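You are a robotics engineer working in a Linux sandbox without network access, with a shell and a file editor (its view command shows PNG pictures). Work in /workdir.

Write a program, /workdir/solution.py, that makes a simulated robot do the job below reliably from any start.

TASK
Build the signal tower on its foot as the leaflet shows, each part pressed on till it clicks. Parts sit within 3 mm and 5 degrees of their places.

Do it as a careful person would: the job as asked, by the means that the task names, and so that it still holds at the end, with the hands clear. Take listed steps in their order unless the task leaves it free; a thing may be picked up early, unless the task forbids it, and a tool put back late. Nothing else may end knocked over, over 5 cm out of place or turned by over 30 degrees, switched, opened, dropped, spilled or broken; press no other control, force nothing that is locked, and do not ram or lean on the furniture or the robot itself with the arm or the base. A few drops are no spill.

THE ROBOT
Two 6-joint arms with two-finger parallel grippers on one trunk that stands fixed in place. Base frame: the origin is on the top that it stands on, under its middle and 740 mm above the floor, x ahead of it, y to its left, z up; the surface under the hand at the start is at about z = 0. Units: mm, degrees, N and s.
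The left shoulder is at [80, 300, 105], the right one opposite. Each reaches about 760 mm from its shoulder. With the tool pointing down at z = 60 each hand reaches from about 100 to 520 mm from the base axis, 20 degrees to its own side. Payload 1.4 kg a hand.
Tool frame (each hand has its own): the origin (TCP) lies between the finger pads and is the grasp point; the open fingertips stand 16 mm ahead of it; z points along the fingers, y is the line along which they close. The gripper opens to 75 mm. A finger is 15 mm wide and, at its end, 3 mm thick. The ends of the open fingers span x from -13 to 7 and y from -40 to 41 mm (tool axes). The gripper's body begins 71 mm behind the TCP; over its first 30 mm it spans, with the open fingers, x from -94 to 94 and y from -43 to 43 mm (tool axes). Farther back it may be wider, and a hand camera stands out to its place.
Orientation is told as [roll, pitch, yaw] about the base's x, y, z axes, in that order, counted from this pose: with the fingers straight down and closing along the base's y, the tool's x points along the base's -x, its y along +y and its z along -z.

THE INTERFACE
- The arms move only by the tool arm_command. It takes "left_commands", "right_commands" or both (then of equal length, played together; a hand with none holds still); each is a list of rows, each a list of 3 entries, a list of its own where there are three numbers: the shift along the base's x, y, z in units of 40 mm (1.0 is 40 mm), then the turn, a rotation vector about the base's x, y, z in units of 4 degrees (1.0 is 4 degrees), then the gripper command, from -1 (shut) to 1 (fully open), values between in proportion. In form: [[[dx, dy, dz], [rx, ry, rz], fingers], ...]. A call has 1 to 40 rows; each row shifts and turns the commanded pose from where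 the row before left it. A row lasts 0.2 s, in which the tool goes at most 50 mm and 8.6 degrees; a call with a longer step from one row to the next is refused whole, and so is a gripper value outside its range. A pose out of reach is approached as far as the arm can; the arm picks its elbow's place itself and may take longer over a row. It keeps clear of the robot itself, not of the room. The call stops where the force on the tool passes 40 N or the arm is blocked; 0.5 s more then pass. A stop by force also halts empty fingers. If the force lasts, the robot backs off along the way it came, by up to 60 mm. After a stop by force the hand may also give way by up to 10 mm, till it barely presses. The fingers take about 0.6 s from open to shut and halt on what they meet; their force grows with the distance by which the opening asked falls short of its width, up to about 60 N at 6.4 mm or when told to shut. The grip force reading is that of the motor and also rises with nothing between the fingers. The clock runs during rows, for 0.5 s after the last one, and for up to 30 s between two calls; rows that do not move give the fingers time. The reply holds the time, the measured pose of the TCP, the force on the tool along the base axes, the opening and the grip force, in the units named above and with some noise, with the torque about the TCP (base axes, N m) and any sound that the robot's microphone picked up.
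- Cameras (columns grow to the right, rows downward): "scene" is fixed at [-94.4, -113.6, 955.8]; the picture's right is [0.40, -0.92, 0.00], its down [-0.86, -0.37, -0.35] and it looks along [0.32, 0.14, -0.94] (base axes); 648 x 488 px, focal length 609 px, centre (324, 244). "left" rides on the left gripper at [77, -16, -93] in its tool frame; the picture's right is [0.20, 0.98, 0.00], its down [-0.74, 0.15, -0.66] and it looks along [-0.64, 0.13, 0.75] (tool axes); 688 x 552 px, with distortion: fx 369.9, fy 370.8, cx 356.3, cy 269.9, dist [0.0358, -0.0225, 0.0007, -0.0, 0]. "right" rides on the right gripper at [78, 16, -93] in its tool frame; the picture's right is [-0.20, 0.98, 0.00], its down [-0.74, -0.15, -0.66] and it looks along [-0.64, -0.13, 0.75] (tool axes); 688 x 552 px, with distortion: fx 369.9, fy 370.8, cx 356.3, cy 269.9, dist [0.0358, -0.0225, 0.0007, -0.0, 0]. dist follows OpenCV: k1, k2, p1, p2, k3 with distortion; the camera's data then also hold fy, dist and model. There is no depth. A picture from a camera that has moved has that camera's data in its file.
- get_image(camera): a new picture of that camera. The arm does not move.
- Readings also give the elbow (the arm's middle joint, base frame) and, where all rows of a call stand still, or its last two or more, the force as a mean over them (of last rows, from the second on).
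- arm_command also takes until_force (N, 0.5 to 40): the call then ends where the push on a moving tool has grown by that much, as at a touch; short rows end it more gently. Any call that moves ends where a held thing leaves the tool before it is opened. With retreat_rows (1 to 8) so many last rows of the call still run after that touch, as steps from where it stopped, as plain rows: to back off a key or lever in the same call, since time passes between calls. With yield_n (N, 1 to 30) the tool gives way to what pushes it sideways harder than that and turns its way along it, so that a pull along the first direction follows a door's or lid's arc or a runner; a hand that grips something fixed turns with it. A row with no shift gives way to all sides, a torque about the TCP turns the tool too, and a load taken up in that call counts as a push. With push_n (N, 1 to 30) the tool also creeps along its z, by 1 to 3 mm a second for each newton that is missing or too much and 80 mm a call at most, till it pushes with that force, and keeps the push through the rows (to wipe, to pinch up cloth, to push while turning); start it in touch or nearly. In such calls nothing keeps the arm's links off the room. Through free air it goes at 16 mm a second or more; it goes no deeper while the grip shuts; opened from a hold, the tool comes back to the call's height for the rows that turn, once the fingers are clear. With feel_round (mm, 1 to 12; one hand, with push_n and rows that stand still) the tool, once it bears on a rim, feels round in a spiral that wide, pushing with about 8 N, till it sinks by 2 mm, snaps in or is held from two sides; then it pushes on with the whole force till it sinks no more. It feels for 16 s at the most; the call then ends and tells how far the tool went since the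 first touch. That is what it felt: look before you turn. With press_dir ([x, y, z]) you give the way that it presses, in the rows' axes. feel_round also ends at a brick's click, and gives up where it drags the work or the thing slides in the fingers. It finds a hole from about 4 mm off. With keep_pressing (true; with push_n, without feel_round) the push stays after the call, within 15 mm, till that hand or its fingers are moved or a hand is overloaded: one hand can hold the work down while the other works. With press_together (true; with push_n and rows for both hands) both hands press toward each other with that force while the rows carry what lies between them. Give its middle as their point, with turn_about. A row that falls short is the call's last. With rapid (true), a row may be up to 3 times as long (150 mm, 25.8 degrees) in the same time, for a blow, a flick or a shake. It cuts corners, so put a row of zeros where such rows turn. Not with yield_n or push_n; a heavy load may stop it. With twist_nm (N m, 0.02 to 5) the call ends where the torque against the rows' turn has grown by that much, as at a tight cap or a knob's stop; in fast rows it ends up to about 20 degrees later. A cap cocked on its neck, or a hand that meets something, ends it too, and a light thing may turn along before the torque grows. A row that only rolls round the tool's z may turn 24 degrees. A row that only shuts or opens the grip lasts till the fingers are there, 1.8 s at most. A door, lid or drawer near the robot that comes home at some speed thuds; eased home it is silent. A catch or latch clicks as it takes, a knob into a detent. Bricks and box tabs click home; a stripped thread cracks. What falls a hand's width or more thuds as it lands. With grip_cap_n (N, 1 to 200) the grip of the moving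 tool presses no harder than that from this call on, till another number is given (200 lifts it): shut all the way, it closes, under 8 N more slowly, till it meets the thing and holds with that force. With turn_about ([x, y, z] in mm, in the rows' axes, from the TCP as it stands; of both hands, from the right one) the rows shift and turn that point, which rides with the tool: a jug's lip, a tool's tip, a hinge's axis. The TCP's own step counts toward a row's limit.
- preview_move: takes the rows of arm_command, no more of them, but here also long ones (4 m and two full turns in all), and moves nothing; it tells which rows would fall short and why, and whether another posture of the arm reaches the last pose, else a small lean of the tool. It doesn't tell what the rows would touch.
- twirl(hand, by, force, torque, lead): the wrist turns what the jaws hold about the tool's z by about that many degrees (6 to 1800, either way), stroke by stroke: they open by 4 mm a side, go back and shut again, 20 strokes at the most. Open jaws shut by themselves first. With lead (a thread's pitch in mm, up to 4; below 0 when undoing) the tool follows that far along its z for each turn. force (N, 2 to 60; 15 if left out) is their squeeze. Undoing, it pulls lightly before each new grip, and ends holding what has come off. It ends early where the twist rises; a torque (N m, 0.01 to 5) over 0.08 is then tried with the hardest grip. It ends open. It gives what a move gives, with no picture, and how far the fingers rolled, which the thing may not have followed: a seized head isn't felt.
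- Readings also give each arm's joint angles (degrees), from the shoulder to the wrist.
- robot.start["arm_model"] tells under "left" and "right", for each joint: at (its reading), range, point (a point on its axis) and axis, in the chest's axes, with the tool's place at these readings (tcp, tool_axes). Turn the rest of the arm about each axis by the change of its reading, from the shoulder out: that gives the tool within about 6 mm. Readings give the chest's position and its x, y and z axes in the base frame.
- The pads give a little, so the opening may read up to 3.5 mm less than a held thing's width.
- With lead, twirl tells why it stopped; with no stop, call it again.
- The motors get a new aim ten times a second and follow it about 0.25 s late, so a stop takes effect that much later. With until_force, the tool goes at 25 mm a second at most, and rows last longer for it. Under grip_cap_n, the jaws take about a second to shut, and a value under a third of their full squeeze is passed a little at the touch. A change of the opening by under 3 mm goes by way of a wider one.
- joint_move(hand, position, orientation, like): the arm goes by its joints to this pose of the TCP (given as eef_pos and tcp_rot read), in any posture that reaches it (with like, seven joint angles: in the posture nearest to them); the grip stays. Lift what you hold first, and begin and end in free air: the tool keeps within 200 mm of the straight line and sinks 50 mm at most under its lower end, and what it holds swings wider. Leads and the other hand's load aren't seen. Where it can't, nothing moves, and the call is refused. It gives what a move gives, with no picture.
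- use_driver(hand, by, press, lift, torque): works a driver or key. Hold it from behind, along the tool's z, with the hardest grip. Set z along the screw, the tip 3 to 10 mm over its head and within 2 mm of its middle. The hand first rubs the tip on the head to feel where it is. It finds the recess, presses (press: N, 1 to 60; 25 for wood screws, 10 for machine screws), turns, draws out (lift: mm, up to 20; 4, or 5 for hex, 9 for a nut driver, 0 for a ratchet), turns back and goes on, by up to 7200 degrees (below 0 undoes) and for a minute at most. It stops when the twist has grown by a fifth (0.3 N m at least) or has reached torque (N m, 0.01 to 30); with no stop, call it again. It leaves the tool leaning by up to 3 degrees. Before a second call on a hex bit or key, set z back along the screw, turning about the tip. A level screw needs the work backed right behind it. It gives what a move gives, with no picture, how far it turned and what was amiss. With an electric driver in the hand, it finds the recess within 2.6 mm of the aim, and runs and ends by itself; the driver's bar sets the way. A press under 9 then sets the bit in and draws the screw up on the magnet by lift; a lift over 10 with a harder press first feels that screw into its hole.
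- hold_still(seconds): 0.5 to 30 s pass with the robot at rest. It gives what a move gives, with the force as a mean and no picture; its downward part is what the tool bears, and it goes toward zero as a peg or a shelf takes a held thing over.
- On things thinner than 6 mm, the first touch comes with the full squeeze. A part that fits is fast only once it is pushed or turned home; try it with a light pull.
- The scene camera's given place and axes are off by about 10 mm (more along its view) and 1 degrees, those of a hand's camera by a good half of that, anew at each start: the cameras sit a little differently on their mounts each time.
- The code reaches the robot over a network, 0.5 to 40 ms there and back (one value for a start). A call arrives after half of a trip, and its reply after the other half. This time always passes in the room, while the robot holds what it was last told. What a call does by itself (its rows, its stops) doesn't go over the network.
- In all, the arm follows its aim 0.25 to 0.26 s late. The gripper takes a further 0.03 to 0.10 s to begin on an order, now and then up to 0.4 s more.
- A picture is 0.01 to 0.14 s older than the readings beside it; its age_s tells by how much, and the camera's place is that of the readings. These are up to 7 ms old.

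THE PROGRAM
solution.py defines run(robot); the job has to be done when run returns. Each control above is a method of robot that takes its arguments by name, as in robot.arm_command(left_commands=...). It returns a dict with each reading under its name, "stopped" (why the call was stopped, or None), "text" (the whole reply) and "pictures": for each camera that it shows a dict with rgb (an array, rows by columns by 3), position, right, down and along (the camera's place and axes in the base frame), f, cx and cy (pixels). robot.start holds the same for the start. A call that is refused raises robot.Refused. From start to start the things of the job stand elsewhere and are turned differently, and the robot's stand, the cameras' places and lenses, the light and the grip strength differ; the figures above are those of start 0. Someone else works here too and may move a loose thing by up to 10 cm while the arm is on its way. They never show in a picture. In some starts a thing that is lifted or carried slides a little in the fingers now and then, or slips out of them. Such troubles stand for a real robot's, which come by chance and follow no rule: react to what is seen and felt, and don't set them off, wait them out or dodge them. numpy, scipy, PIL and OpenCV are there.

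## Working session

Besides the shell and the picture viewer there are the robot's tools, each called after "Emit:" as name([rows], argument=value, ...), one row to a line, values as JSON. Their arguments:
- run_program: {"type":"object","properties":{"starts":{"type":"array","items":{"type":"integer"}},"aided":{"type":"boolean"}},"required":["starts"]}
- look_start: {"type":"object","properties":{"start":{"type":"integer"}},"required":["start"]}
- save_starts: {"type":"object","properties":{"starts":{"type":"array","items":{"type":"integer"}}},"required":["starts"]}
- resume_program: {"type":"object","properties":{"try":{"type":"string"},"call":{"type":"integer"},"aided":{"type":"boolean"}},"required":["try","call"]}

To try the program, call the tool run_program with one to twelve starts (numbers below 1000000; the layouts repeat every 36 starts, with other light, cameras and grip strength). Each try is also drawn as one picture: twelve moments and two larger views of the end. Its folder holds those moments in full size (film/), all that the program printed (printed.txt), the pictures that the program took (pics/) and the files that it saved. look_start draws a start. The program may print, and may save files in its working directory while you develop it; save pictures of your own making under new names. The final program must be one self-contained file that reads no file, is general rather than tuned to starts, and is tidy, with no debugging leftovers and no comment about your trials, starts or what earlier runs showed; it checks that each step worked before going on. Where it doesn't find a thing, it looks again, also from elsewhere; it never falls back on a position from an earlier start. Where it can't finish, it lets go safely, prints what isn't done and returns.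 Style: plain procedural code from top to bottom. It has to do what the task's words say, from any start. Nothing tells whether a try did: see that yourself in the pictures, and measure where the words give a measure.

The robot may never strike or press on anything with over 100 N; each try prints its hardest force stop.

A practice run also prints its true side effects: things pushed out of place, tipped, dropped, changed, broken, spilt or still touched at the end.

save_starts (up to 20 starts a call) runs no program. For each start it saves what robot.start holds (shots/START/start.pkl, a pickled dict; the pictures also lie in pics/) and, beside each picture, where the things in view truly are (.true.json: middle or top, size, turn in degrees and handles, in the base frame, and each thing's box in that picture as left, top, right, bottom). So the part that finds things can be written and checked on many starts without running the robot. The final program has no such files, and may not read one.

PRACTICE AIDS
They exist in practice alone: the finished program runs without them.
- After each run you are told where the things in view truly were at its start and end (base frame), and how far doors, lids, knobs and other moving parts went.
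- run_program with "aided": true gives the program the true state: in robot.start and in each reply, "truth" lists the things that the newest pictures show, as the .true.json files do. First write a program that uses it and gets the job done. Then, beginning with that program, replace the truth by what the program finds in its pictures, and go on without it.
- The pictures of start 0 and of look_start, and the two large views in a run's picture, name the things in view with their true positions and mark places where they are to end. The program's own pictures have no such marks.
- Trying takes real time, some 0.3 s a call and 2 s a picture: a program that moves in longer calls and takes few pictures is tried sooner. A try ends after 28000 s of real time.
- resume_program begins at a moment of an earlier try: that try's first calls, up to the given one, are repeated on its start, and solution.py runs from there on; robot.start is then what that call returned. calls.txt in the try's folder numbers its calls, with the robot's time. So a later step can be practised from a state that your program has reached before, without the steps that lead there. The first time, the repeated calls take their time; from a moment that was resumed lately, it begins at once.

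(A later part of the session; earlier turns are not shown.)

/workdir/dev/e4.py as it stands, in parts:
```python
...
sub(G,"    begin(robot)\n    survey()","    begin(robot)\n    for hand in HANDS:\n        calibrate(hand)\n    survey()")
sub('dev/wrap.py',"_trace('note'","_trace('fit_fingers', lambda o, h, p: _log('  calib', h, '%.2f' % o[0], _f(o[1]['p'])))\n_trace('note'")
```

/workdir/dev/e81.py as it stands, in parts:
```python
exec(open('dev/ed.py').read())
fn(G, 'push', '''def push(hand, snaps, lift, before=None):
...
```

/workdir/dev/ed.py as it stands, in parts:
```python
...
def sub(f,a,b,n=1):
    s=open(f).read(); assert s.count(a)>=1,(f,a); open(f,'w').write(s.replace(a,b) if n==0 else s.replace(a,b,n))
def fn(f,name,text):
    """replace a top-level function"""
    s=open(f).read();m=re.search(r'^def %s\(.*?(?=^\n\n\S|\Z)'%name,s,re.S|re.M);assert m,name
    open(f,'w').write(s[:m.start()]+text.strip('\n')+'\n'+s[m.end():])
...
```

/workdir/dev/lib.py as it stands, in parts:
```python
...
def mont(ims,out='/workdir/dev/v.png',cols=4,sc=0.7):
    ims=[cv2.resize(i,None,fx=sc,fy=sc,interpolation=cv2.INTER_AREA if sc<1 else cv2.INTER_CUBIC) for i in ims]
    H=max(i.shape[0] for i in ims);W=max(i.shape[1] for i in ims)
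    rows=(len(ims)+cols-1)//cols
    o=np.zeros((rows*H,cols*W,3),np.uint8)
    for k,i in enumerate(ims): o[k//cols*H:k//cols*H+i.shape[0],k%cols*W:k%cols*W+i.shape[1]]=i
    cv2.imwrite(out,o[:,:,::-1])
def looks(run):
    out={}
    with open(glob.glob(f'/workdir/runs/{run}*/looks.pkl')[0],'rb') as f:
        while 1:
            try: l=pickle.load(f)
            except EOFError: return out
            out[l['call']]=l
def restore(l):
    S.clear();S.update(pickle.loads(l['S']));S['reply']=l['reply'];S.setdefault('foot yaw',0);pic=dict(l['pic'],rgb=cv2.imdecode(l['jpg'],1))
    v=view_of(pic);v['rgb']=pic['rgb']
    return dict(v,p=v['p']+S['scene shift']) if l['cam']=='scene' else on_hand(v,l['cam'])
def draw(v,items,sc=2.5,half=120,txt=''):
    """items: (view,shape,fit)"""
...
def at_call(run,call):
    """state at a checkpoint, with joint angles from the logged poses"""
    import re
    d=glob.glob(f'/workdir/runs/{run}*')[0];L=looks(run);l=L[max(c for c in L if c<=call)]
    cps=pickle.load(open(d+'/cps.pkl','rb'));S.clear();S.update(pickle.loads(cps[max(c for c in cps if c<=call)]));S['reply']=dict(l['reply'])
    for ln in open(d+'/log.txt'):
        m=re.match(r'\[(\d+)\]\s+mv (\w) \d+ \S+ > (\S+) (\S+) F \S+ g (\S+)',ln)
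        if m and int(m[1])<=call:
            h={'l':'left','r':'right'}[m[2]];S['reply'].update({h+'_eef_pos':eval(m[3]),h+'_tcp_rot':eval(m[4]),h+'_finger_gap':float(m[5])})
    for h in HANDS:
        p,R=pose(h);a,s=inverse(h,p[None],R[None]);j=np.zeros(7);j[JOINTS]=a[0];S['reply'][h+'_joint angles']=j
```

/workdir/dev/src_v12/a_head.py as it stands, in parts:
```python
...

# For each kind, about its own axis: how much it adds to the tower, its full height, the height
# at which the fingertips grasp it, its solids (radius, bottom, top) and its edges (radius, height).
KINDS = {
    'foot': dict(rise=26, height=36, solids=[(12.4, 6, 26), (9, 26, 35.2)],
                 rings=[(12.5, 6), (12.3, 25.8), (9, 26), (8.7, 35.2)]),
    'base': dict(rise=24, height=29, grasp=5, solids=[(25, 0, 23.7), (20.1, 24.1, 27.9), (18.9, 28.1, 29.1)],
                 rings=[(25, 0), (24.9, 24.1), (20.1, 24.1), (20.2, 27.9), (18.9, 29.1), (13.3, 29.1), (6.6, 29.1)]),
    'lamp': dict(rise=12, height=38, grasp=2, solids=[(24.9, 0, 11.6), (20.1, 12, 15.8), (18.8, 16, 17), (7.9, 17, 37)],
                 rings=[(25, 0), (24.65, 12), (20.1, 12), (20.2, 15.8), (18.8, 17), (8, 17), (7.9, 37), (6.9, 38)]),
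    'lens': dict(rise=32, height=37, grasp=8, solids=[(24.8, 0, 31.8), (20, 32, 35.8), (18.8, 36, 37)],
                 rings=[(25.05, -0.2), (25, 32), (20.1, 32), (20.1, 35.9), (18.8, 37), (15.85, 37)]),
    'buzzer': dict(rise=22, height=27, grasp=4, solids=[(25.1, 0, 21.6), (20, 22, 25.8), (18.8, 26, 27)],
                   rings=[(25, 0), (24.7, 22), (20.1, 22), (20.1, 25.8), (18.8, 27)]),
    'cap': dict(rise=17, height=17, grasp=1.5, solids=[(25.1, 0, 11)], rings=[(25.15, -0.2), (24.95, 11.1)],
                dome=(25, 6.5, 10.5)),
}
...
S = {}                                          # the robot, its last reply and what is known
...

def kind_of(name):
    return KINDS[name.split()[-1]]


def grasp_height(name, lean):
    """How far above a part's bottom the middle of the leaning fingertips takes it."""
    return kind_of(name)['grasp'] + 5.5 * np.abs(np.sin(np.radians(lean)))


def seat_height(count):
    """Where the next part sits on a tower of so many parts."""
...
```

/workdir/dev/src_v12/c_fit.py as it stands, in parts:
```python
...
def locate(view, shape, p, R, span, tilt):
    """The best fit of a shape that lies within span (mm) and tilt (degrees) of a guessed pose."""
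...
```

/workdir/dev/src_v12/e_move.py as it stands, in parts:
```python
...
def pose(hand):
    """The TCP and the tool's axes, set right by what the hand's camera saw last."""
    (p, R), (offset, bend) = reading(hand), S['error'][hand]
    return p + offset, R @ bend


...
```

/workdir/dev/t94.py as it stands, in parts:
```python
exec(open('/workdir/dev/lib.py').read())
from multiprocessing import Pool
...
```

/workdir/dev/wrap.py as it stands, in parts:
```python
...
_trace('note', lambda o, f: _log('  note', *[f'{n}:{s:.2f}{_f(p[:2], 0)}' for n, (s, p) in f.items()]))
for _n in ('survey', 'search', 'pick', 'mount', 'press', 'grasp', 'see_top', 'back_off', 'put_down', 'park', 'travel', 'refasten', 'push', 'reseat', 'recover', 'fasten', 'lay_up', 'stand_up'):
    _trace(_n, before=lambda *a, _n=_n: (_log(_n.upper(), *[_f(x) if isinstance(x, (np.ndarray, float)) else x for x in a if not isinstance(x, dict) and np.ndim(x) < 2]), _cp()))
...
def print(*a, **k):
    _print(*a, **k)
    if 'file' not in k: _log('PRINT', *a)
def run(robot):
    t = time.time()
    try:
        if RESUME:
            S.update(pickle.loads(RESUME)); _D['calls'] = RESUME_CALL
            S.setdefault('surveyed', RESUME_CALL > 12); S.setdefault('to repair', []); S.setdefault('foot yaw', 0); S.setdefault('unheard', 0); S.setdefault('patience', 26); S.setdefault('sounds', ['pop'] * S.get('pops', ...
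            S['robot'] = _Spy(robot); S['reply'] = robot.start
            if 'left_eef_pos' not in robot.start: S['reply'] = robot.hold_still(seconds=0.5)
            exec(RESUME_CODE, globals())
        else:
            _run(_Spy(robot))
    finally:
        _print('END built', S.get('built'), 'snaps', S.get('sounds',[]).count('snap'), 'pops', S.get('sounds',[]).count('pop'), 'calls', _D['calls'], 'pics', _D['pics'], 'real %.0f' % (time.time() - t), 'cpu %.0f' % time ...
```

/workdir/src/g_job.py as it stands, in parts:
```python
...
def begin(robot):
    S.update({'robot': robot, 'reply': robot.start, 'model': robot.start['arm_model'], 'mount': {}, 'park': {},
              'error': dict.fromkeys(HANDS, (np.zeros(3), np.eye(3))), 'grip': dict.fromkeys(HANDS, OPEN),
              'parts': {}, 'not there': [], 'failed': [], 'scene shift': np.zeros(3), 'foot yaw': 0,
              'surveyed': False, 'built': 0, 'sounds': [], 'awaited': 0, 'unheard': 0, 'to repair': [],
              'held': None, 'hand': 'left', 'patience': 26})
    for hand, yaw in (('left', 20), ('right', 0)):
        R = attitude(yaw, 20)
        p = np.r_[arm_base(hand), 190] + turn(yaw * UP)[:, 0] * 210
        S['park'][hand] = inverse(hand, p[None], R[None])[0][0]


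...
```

```bash
cd /workdir && cat dev/ed.py; python3 - <<'E'
exec(open('dev/ed.py').read())
sub(A,'''# For each kind, about its own axis: how much it adds to the tower, its full height, the height
# at which the fingertips grasp it, its solids (radius, bottom, top) and its edges (radius, height).''',
'''# For each kind, about its own axis: how much it adds to the tower, its full height, the height at which the fingertips
# grasp it, the radius of the socket in its underside, its solids (radius, bottom, top) and its edges (radius, height).''')
sub(A,'''grasp=5, solids=[(25, 0, 23.7), (20.1, 24.1, 27.9), (18.9, 28.1, 29.1)],''','''grasp=5, socket=10.5,
                 solids=[(25, 0, 23.7), (20.1, 24.1, 27.9), (18.9, 28.1, 29.1)],''')
sub(A,'''grasp=2, solids=[(24.9''','''grasp=2, socket=20.5,
                 solids=[(24.9''')
sub(A,"grasp=8, solids","grasp=8, socket=20.5, solids")
sub(A,"grasp=4, solids","grasp=4, socket=20.5, solids")
sub(A,'''grasp=1.5, solids=[(25.1, 0, 11)], rings=[(25.15, -0.2), (24.95, 11.1)],
                dome=(25, 6.5, 10.5)),''','''grasp=1.5, socket=20.5, solids=[(25.1, 0, 11)],
                rings=[(25.15, -0.2), (24.95, 11.1)], dome=(25, 6.5, 10.5)),''')
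fn(A,'kind_of','''def kind_of(name):
    """A part's measures; for one that stands on its head, they count from the table up."""
    kind = KINDS[name.split()[-1]]
    if name not in S['upturned']:
        return kind
    top = kind['height']
    return dict(rise=kind['rise'], height=top, grasp=top - kind['solids'][0][2] + kind['grasp'],
                solids=[(r, top - high, top - low) for r, low, high in kind['solids']],
                rings=[(r, top - z) for r, z in kind['rings'] + [(kind['socket'], 0)]])
''')
sub(G,"'held': None, 'hand': 'left',","'fallen': set(), 'upturned': set(), 'held': None, 'hand': 'left',")
s=open('dev/lib.py').read().replace("S.setdefault('foot yaw',0);","S.setdefault('foot yaw',0);S.setdefault('upturned',set());S.setdefault('fallen',set());").replace("S['reply']=dict(l['reply'])","S['reply']=dict(l['reply']);S.setdefault('upturned',set());S.setdefault('fallen',set())");open('dev/lib.py','w').write(s)
s=open('dev/wrap.py').read().replace("S.setdefault('to repair', []);","S.setdefault('to repair', []); S.setdefault('upturned', set()); S.setdefault('fallen', set());").replace("'lay_up', 'stand_up'","'turn_over', 'take_over'");open('dev/wrap.py','w').write(s)
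E
cat > dev/t96.py <<'E'
exec(open('/workdir/dev/lib.py').read())
L=looks('079_start438');name='white cap';ims=[]
for c in (319,322,324,329,331):
    v=restore(L[c]);h=L[c]['cam']
    if S['held']: p,R=pose(h);p,R=p+R@S['held']['p'],R@S['held']['R']
    else: p,R=S['parts'][name],np.eye(3)
    S['upturned']=set();f0=locate(v,kind_of(name),p,R,36,6);out=['%.2f %.1f'%(f0['share'],f0['score'])]
    S['upturned']={name}
    for r in (19.5,20,20.5,21,21.5,22):
        KINDS['cap']['socket']=r;f=locate(v,kind_of(name),f0['p']-6*f0['R'][:,2],f0['R'],10,6);out.append('| %.1f: %.2f %.1f'%(r,f['share'],f['score']))
        if r==20.5: ims.append(draw(v,[(v,kind_of(name),f)],sc=2.2,half=90))
    print(c,*out)
print(S['model']['left']['range'])
mont(ims,cols=5,sc=.9)
E
python3 dev/t96.py
```

```text
import re
def sub(f,a,b,n=1):
    s=open(f).read(); assert s.count(a)>=1,(f,a); open(f,'w').write(s.replace(a,b) if n==0 else s.replace(a,b,n))
def fn(f,name,text):
    """replace a top-level function"""
    s=open(f).read();m=re.search(r'^def %s\(.*?(?=^\n\n\S|\Z)'%name,s,re.S|re.M);assert m,name
    open(f,'w').write(s[:m.start()]+text.strip('\n')+'\n'+s[m.end():])
A,B,C,D,E,F,G=[f'/workdir/src/{x}.py' for x in 'a_head b_arm c_fit d_find e_move f_look g_job'.split()]
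319 0.94 7.9 | 19.5: 0.77 8.4 | 20.0: 0.84 9.9 | 20.5: 0.94 9.8 | 21.0: 0.71 8.3 | 21.5: 0.82 8.6 | 22.0: 0.76 8.8
322 0.80 6.6 | 19.5: 0.73 7.8 | 20.0: 0.80 8.4 | 20.5: 0.75 8.1 | 21.0: 0.55 6.8 | 21.5: 0.56 6.6 | 22.0: 0.58 6.8
324 0.67 5.9 | 19.5: 0.59 5.6 | 20.0: 0.74 6.9 | 20.5: 0.69 6.9 | 21.0: 0.59 6.5 | 21.5: 0.59 6.3 | 22.0: 0.60 6.3
329 0.79 7.0 | 19.5: 0.75 8.4 | 20.0: 0.83 8.6 | 20.5: 0.74 8.2 | 21.0: 0.71 7.5 | 21.5: 0.78 7.9 | 22.0: 0.75 8.4
331 0.82 6.8 | 19.5: 0.71 7.7 | 20.0: 0.81 7.8 | 20.5: 0.70 7.6 | 21.0: 0.68 7.3 | 21.5: 0.76 7.9 | 22.0: 0.72 8.2
[[-148.0, 173.0], [-88.0, 118.0], [0.0, 0.0], [2.0, 175.0], [-88.0, 88.0], [2.0, 178.0], [-118.0, 118.0]]
```

View /workdir/dev/v.png

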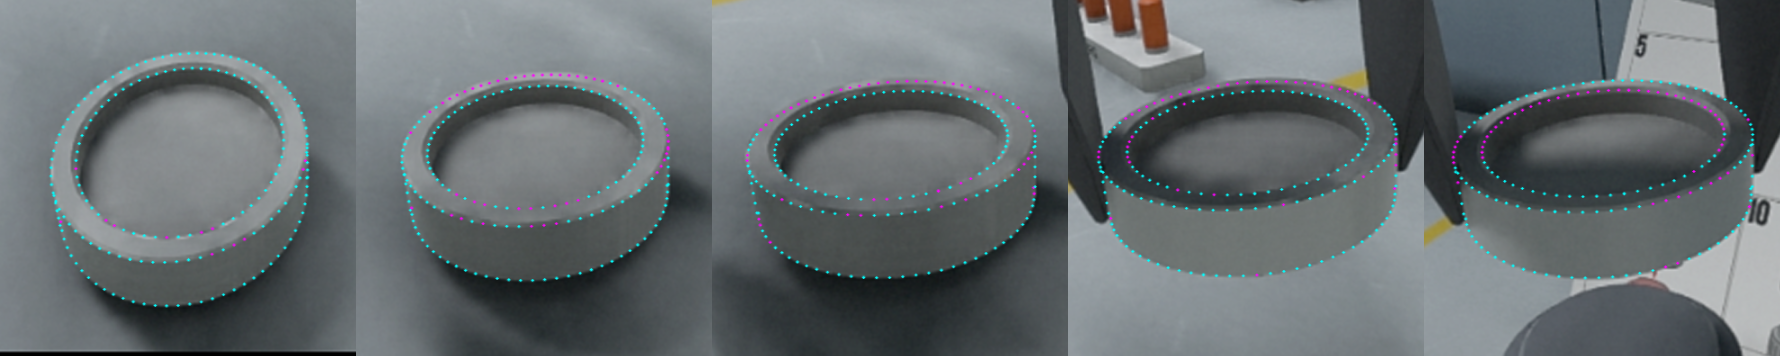

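```bash
cd /workdir && wc -l src/*.py && diff -r src dev/src_v12 | head -100
```

```text
  136 src/a_head.py
  197 src/b_arm.py
  236 src/c_fit.py
  134 src/d_find.py
  110 src/e_move.py
  185 src/f_look.py
  479 src/g_job.py
 1477 total
diff -r src/a_head.py dev/src_v12/a_head.py
19,20c19,20
< # For each kind, about its own axis: how much it adds to the tower, its full height, the height at which the fingertips
< # grasp it, the radius of the socket in its underside, its solids (radius, bottom, top) and its edges (radius, height).
---
> # For each kind, about its own axis: how much it adds to the tower, its full height, the height
> # at which the fingertips grasp it, its solids (radius, bottom, top) and its edges (radius, height).
24,25c24
<     'base': dict(rise=24, height=29, grasp=5, socket=10.5,
<                  solids=[(25, 0, 23.7), (20.1, 24.1, 27.9), (18.9, 28.1, 29.1)],
---
>     'base': dict(rise=24, height=29, grasp=5, solids=[(25, 0, 23.7), (20.1, 24.1, 27.9), (18.9, 28.1, 29.1)],
27,28c26
<     'lamp': dict(rise=12, height=38, grasp=2, socket=20.5,
<                  solids=[(24.9, 0, 11.6), (20.1, 12, 15.8), (18.8, 16, 17), (7.9, 17, 37)],
---
>     'lamp': dict(rise=12, height=38, grasp=2, solids=[(24.9, 0, 11.6), (20.1, 12, 15.8), (18.8, 16, 17), (7.9, 17, 37)],
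30c28
<     'lens': dict(rise=32, height=37, grasp=8, socket=20.5, solids=[(24.8, 0, 31.8), (20, 32, 35.8), (18.8, 36, 37)],
---
>     'lens': dict(rise=32, height=37, grasp=8, solids=[(24.8, 0, 31.8), (20, 32, 35.8), (18.8, 36, 37)],
32c30
<     'buzzer': dict(rise=22, height=27, grasp=4, socket=20.5, solids=[(25.1, 0, 21.6), (20, 22, 25.8), (18.8, 26, 27)],
---
>     'buzzer': dict(rise=22, height=27, grasp=4, solids=[(25.1, 0, 21.6), (20, 22, 25.8), (18.8, 26, 27)],
34,35c32,33
<     'cap': dict(rise=17, height=17, grasp=1.5, socket=20.5, solids=[(25.1, 0, 11)],
<                 rings=[(25.15, -0.2), (24.95, 11.1)], dome=(25, 6.5, 10.5)),
---
>     'cap': dict(rise=17, height=17, grasp=1.5, solids=[(25.1, 0, 11)], rings=[(25.15, -0.2), (24.95, 11.1)],
>                 dome=(25, 6.5, 10.5)),
112,119c110
<     """A part's measures; for one that stands on its head, they count from the table up."""
<     kind = KINDS[name.split()[-1]]
<     if name not in S['upturned']:
<         return kind
<     top = kind['height']
<     return dict(rise=kind['rise'], height=top, grasp=top - kind['solids'][0][2] + kind['grasp'],
<                 solids=[(r, top - high, top - low) for r, low, high in kind['solids']],
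<                 rings=[(r, top - z) for r, z in kind['rings'] + [(kind['socket'], 0)]])
---
>     return KINDS[name.split()[-1]]
diff -r src/g_job.py dev/src_v12/g_job.py
461c461
<               'fallen': set(), 'upturned': set(), 'held': None, 'hand': 'left', 'patience': 26})
---
>               'held': None, 'hand': 'left', 'patience': 26})
```

```bash
cd /workdir && cat src/a_head.py src/b_arm.py
```

```text
"""Builds the signal tower on its foot, part by part, and presses each part on till it clicks.

Lengths are in mm and angles in degrees, in the robot's base frame. The scene camera finds
the things roughly; each grasp and each joint is then lined up with the hand's own camera.
"""
import re
from contextlib import suppress

import cv2
import numpy as np
from scipy.sparse.csgraph import dijkstra
from scipy.spatial.distance import cdist
from scipy.spatial.transform import Rotation

# The parts in the leaflet's order.
ORDER = ['black base', 'green lamp', 'green lens', 'yellow lamp', 'yellow lens',
         'red lamp', 'red lens', 'grey buzzer', 'white cap']

# For each kind, about its own axis: how much it adds to the tower, its full height, the height at which the fingertips
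# grasp it, the radius of the socket in its underside, its solids (radius, bottom, top) and its edges (radius, height).
KINDS = {
    'foot': dict(rise=26, height=36, solids=[(12.4, 6, 26), (9, 26, 35.2)],
                 rings=[(12.5, 6), (12.3, 25.8), (9, 26), (8.7, 35.2)]),
    'base': dict(rise=24, height=29, grasp=5, socket=10.5,
                 solids=[(25, 0, 23.7), (20.1, 24.1, 27.9), (18.9, 28.1, 29.1)],
                 rings=[(25, 0), (24.9, 24.1), (20.1, 24.1), (20.2, 27.9), (18.9, 29.1), (13.3, 29.1), (6.6, 29.1)]),
    'lamp': dict(rise=12, height=38, grasp=2, socket=20.5,
                 solids=[(24.9, 0, 11.6), (20.1, 12, 15.8), (18.8, 16, 17), (7.9, 17, 37)],
                 rings=[(25, 0), (24.65, 12), (20.1, 12), (20.2, 15.8), (18.8, 17), (8, 17), (7.9, 37), (6.9, 38)]),
    'lens': dict(rise=32, height=37, grasp=8, socket=20.5, solids=[(24.8, 0, 31.8), (20, 32, 35.8), (18.8, 36, 37)],
                 rings=[(25.05, -0.2), (25, 32), (20.1, 32), (20.1, 35.9), (18.8, 37), (15.85, 37)]),
    'buzzer': dict(rise=22, height=27, grasp=4, socket=20.5, solids=[(25.1, 0, 21.6), (20, 22, 25.8), (18.8, 26, 27)],
                   rings=[(25, 0), (24.7, 22), (20.1, 22), (20.1, 25.8), (18.8, 27)]),
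    'cap': dict(rise=17, height=17, grasp=1.5, socket=20.5, solids=[(25.1, 0, 11)],
                rings=[(25.15, -0.2), (24.95, 11.1)], dome=(25, 6.5, 10.5)),
}
RADIUS = 25                                     # of every part
BOARD = (155, 210, 265)                         # a leaflet's slanted face: depth, half width, height
TABLE = ((-110, -560), (540, 560))              # the corners of where things are looked for
SIDE_WALL = 515                                 # the room between the foot and the bench's right wall
NEXT_BOARD = (-50, 580)                         # the nearest that the next bench's leaflet may be: x from ours, and y
LOW_THINGS = 42                                 # nothing that lies on the table is higher

# The robot: its mast as cylinders (x, y, radius, top), an arm's base as a box (half depth, half width, top),
# an arm as balls (joint, share of the way to the next joint, radius), and about how far a degree
# of each joint moves the hand.
MAST = [(0, 0, 48, 95), (-15, 0, 38, 170), (-70, 0, 50, 330)]
ARM_BASE = (38, 107, 55)
ARM_BALLS = [(1, 0, 40), (1, 0.15, 36), (1, 0.3, 36), (1, 0.45, 36), (1, 0.6, 36), (1, 0.75, 36), (1, 0.9, 52),
             (1, 1, 52), (2, 0.15, 52), (2, 0.35, 36), (2, 0.5, 36), (2, 0.65, 36), (2, 0.8, 36), (2, 1, 46),
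             (3, 0.6, 42), (3, 1.2, 42)]
REACH_OF_JOINTS = np.array([6, 6, 5, 4, 3, 1.5])
STIFFNESS_OF_JOINTS = 9000 * np.array([40, 40, 40, 1, 1, 1])        # N mm / rad
HANDS = {'left': -1, 'right': 1}                # the side of the tool's y that its camera is on
JOINTS = [0, 1, 3, 4, 5, 6]                     # the readings that belong to moving joints
OPEN = 75                                       # the full opening of the fingers
PAD = np.array([-1, 0, 17.0])                   # the middle of the fingertips, in the tool frame
TIP = np.array([3, 0, 17.0])                    # their edge that is lowest when they lean
UP = np.array([0, 0, 1.0])
DOWN = np.diag([-1.0, 1, -1])                   # the tool's axes with the fingers straight down

WINDOW = 14                                     # pixels that a shape is shifted each way in a close search
HOVER = 68                                      # the fingertips' height before and after a grasp
TOWER_LEANS = (10, 20, 25, 30, 35)              # how the fingers may lean at the tower
TABLE_LEANS = (-36, -28, -20, -10, 0) + TOWER_LEANS + (40,)
SIDE_LEAN = -53                                 # for a grip round the standing tower
ROOMY, TIGHT = (3, 7, 15), (-3, 3, 7.5)         # least room (mm), least slack of the joints, step of the heading

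S = {}                                          # the robot, its last reply and what is known


# ---------------------------------------------------------------- geometry

def unit(v):
    return v / np.maximum(np.linalg.norm(v, axis=-1, keepdims=True), 1e-9)


def norm(v):
    return np.linalg.norm(v, axis=-1)


def turn(vector):
    return Rotation.from_rotvec(np.asarray(vector, float), degrees=True).as_matrix()


def turn_of(matrix):
    return Rotation.from_matrix(matrix).as_rotvec(degrees=True)


def between(a, b):
    """The shortest turn from direction a to direction b."""
    axis = np.cross(a, b)
    return turn(unit(axis) * np.degrees(np.arctan2(norm(axis), a @ b)))


def attitude(yaw, lean):
    """The tool's axes with the fingers leaning forward from straight down, heading along yaw."""
    return turn(np.multiply.outer(yaw, UP)) @ turn(np.multiply.outer(lean, [0, -1, 0])) @ DOWN


def way_up(yaw, lean):
    """How the fingertips shift for each mm that they rise: straight up, but also forward if they point far back."""
    slant = np.maximum(-20 - np.asarray(lean), 0) / 30
    return UP + slant[..., None] * turn(np.multiply.outer(yaw, UP))[..., 0]


def tilt_of(R):
    return norm(turn_of(between(R[:, 2], UP)))


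def kind_of(name):
    """A part's measures; for one that stands on its head, they count from the table up."""
    kind = KINDS[name.split()[-1]]
    if name not in S['upturned']:
        return kind
    top = kind['height']
    return dict(rise=kind['rise'], height=top, grasp=top - kind['solids'][0][2] + kind['grasp'],
                solids=[(r, top - high, top - low) for r, low, high in kind['solids']],
                rings=[(r, top - z) for r, z in kind['rings'] + [(kind['socket'], 0)]])


def grasp_height(name, lean):
    """How far above a part's bottom the middle of the leaning fingertips takes it."""
    return kind_of(name)['grasp'] + 5.5 * np.abs(np.sin(np.radians(lean)))


def seat_height(count):
    """Where the next part sits on a tower of so many parts."""
    return sum(kind_of(name)['rise'] for name in ['foot'] + ORDER[:count])


def tower_height(count):
    last = kind_of((['foot'] + ORDER)[count])
    return seat_height(count) - last['rise'] + last['height']


# ---------------------------------------------------------------- the arms' reach and room

def forward(hand, angles):
    """Joint points, joint axes, TCP and tool axes for rows of joint angles."""
    model = S['model'][hand]
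    offset, bend = S['error'][hand]
    R, shift = np.tile(np.eye(3), (len(angles), 1, 1)), np.array(S['reply']['chest position'])
    points, axes = [], []
    for angle, j in zip(angles.T, JOINTS):
        axis = unit(np.array(model['axis'][j]))
        points.append(R @ model['point'][j] + shift)
        axes.append(R @ axis)
        R = R @ turn(np.outer(angle - model['at'][j], axis))
        shift = points[-1] - R @ model['point'][j]
    points = np.stack(points, 1) + np.outer((0, 0, 0.5, 1, 1, 1), offset)
    return points, np.stack(axes, 1), R @ model['tcp'] + shift + offset, R @ np.transpose(model['tool_axes']) @ bend


def other_hand(hand):
    return 'left' if hand == 'right' else 'right'


def arm_base(hand):
    return np.array(S['model'][hand]['point'][0][:2])


def bearing(hand, p):
    d = np.asarray(p)[..., :2] - arm_base(hand)
    return np.degrees(np.arctan2(d[..., 1], d[..., 0]))


def joint_angles(hand):
    return np.array(S['reply'][hand + '_joint angles'])[JOINTS]


def slack_of(hand, angles):
    """How far each row of joint angles stays from the joints' limits."""
    low, high = np.array(S['model'][hand]['range'])[JOINTS].T
    return np.minimum(angles - low - [0, 0, 33, 0, 15, 0], high - angles).min(1)


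def inverse(hand, p, R):
    """Joint angles for rows of poses, and their slack."""
    angles = np.tile([0, 25, 75, 60, 90, 0.0], (len(p), 1))
    angles[:, 0] = bearing(hand, p) * S['model'][hand]['axis'][0][2]
    for _ in range(16):
        points, axes, p_now, R_now = forward(hand, angles)
        error = np.c_[p - p_now, 3.5 * turn_of(R @ R_now.transpose(0, 2, 1))]
        J = np.concatenate([np.cross(axes, p_now[:, None] - points) * np.pi / 180, 3.5 * axes], 2)
        step = np.linalg.solve(J @ J.transpose(0, 2, 1) + 0.03 * np.eye(6), J @ error[..., None])[..., 0]
        angles += step / np.maximum(np.abs(step).max(1, keepdims=True) / 25, 1)
    return angles, np.where(norm(error) < 1, slack_of(hand, angles), -99)


def hand_balls(hand, gap):
    """Balls (x, y, z, radius) in the tool frame that fill the fingers, the gripper and its camera."""
    balls = [(x, side * (gap + thick) / 2, z, thick / 2)
             for z, far, thick in ((15, -6, 4), (3, -17, 6), (-11, -29, 8), (-22, -38, 12),
                                   (-36, -54, 18), (-52, -72, 25))
             for x in np.linspace(5 - thick / 2, far, 2 - far // 22) for side in (-1, 1)]
    balls += [(x, y, -81, 20) for x in np.linspace(-12, -74, 4) for y in np.linspace(-50, 50, 5)]
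    balls += [(-44, 0, z, 36) for z in (-115, -145, -175)]
    side = HANDS[hand]
    return np.array(balls + [(88, 16 * side, -103, 26), (55, 12 * side, -120, 14), (20, 6 * side, -125, 16)])


def body(hand, angles, gap, load=None):
    """Centres (by rows of joint angles) and radii of the balls that fill an arm, from its shoulder out."""
    points, _, p, R = forward(hand, angles)
    balls = hand_balls(hand, gap) if load is None else np.vstack([hand_balls(hand, gap), load])
    links = [points[:, a] + share * (points[:, a + 1] - points[:, a]) for a, share, _ in ARM_BALLS]
    centres = np.concatenate([np.stack(links, 1), p[:, None] + balls[:, :3] @ R.transpose(0, 2, 1)], 1)
    return centres, np.r_[[radius for _, _, radius in ARM_BALLS], balls[:, 3]]


def to_post(P, x, y, radius, top):
    """The distance of points from an upright cylinder."""
    side, over = np.hypot(P[..., 0] - x, P[..., 1] - y) - radius, P[..., 2] - top
    return np.where((side > 0) & (over > 0), np.hypot(side, over), np.maximum(side, over))


def to_arm_base(P, hand):
    """The distance of points from the box round an arm's base, which the robot keeps its tools out of."""
    beyond = np.abs(P - np.r_[arm_base(hand), 0]) - ARM_BASE
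    return norm(np.maximum(beyond, 0)) + np.minimum(beyond.max(-1), 0)


def to_board(P, board):
    """The distance of points from a leaflet and what is behind it."""
    depth, half, height = BOARD
    Q = (P - [board[0], board[1], 0]) @ turn(board[2] * UP)
    return np.max([Q @ unit(np.array([-height, 0, depth])), np.abs(Q[..., 1]) - half, Q[..., 2] - height], 0)


def clearance(hand, angles, gap, count, other, parts=None, load=None):
    """For rows of joint angles, the least room round the arm, with a tower of count parts standing.

    other holds the other arm's joint angles. Without a list of the parts on the table,
    the whole table counts as covered by low things.
    """
    centres, radii = body(hand, angles, gap, load)
    x, y, _ = S['foot']
    tall = [to_post(centres, *post) for post in MAST + [(x, y, RADIUS, tower_height(count))]]
    tall += [to_board(centres, board) for board in S['boards']]
    tall += [centres[..., 1] - y + SIDE_WALL, S['boards'][0][0] + BOARD[0] - centres[..., 0]]
    gaps = [np.min(tall, 0) - 8]
    if parts is None:
        gaps.append(centres[..., 2] - LOW_THINGS)
    else:
        gaps += [to_post(centres, *p[:2], RADIUS, 38) for p in parts] + [centres[..., 2] + 20 * (radii < 14)]
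    room = (np.min(gaps, 0) - radii).min(1)
    tool, tool_radii = centres[:, len(ARM_BALLS):], radii[len(ARM_BALLS):]
    own = [to_post(tool, *arm_base(side), 48, 90) for side in HANDS]
    own += [to_arm_base(tool - S['error'][hand][0], side) + np.maximum(tool_radii - 12, 0) - margin
            for side, margin in ((hand, 3), (other_hand(hand), 9))]
    own += [norm(tool - centres[:, k, None]) - radius + np.clip(tool_radii - 20, 0, 6)
            for k, radius in enumerate((54, 40, 36, 36, 36, 36))]
    room = np.minimum(room, (np.min(own, 0) - tool_radii).min(1))
    theirs, their_radii = body(other_hand(hand), other[None], OPEN)
    apart = cdist(centres.reshape(-1, 3), theirs[0]) - their_radii
    return np.minimum(room, (apart.min(1).reshape(len(angles), -1) - radii).min(1) - 10)


def stances(hand, place, heights, leans, count, parts, limits):
    """For each lean that can take the fingertips through these heights over a place: (comfort, heading)."""
    least_room, least_slack, step = limits
    swing, lean = (a.ravel() for a in np.meshgrid(np.arange(-135, 136.0, step), leans))
    yaw = bearing(hand, place) + swing
    R = attitude(yaw, lean)
    room, slack = np.full((2, len(R)), 25.0)
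    for height in heights:
        tips = place + heights[0] * UP + (height - heights[0]) * way_up(yaw, lean)
        angles, limit = inverse(hand, tips - R @ PAD, R)
        slack = np.minimum(slack, limit)
        if slack.max() <= least_slack:
            return {}
        room = np.minimum(room, clearance(hand, angles, OPEN, count, S['park'][other_hand(hand)], parts))
    failures = np.zeros(len(R))
    for side, spot, bad_yaw, bad_lean in S['failed']:
        if side == hand and norm((spot - place)[:2]) < 60:
            failures += (np.abs(yaw - bad_yaw) < 20) & (np.abs(lean - bad_lean) < 8)
    stretch = max(norm(place[:2] - arm_base(hand)) - 470, 0)
    comfort = (room + np.minimum(room - 6, 0) + slack / 2 - np.abs(swing) / 10 - np.abs(lean - 20) / 4
               - stretch / 6 - 30 * failures)
    usable = [k for k in np.argsort(comfort) if room[k] > least_room and slack[k] > least_slack and failures[k] < 2]
    return {lean[k]: (comfort[k], yaw[k]) for k in usable}


def give(hand, force):
    """How far the soft arm's aim has to shift and turn for the fingertips to push with a force."""
    points, axes, p, R = (a[0] for a in forward(hand, joint_angles(hand)[None]))
    steps = np.cross(axes, p + R @ TIP - points) @ force / STIFFNESS_OF_JOINTS
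    return steps @ np.cross(axes, p - points), np.degrees(steps @ axes)


def waypoints(hand, ends, count):
    """Joint angles for a route to go through: its ends, ways out of these, and poses strewn round the arm's base."""
    _, _, p, R = forward(hand, ends)
    ways_out = [(x, y, z) for x, y in ((0, 0), (70, 0), (-70, 0), (0, 70), (0, -70)) for z in (12, 60)]
    exits, exit_slack = inverse(hand, (p[:, None] + ways_out).reshape(-1, 3), R.repeat(len(ways_out), 0))
    limits = np.transpose([(-75, 150), (120, 420), (85, 275), (-50, 50), (-20, 35)])
    yaw, far, high, swing, lean = np.random.default_rng(count).uniform(*limits, (count, 5)).T
    R = attitude(HANDS[hand] * yaw + swing, lean)
    tips = np.c_[arm_base(hand) + far[:, None] * turn(np.outer(HANDS[hand] * yaw, UP))[:, :2, 0], high]
    strewn, slack = inverse(hand, tips - R @ PAD, R)
    return np.vstack([ends, exits[exit_slack > 2]]), strewn[slack > 4]


def route(hand, goal, load):
    """Joint angles, in short steps, that lead an arm to a goal with as much room as can be had; or None."""
    other, gap = joint_angles(other_hand(hand)), max(S['reply'][hand + '_finger_gap'], S['grip'][hand])

    def room(angles):
        return clearance(hand, angles, gap, S['built'], other, load=load)

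    ends = np.array([joint_angles(hand), goal])
    room_at_ends = room(ends)
    for margin, count, hop in ((20, 400, 9000), (12, 400, 9000), (4, 400, 9000), (4, 3000, 200), (-3, 3000, 200)):
        near, strewn = waypoints(hand, ends, count)
        nodes = np.vstack([near, strewn[room(strewn) > margin]])
        apart = cdist(nodes * REACH_OF_JOINTS, nodes * REACH_OF_JOINTS)
        cost = 40 + apart + apart ** 2 / hop
        for _ in range(400):
            length, previous = dijkstra(cost, indices=1, return_predecessors=True)
            if np.isinf(length[0]):
                break
            path, node = [ends[:1]], 0
            while node != 1:
                leg = np.linspace(nodes[node], nodes[previous[node]], 2 + int(apart[node, previous[node]] / 15))
                from_ends = cdist(leg * REACH_OF_JOINTS, ends * REACH_OF_JOINTS)
                if (room(leg) < np.minimum(margin, (room_at_ends - 2 + 0.1 * from_ends).min(1))).any():
                    cost[node, previous[node]] = cost[previous[node], node] = np.inf
                    break
                path, node = path + [leg[1:]], previous[node]
            else:
                return np.vstack(path)
    return None
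```

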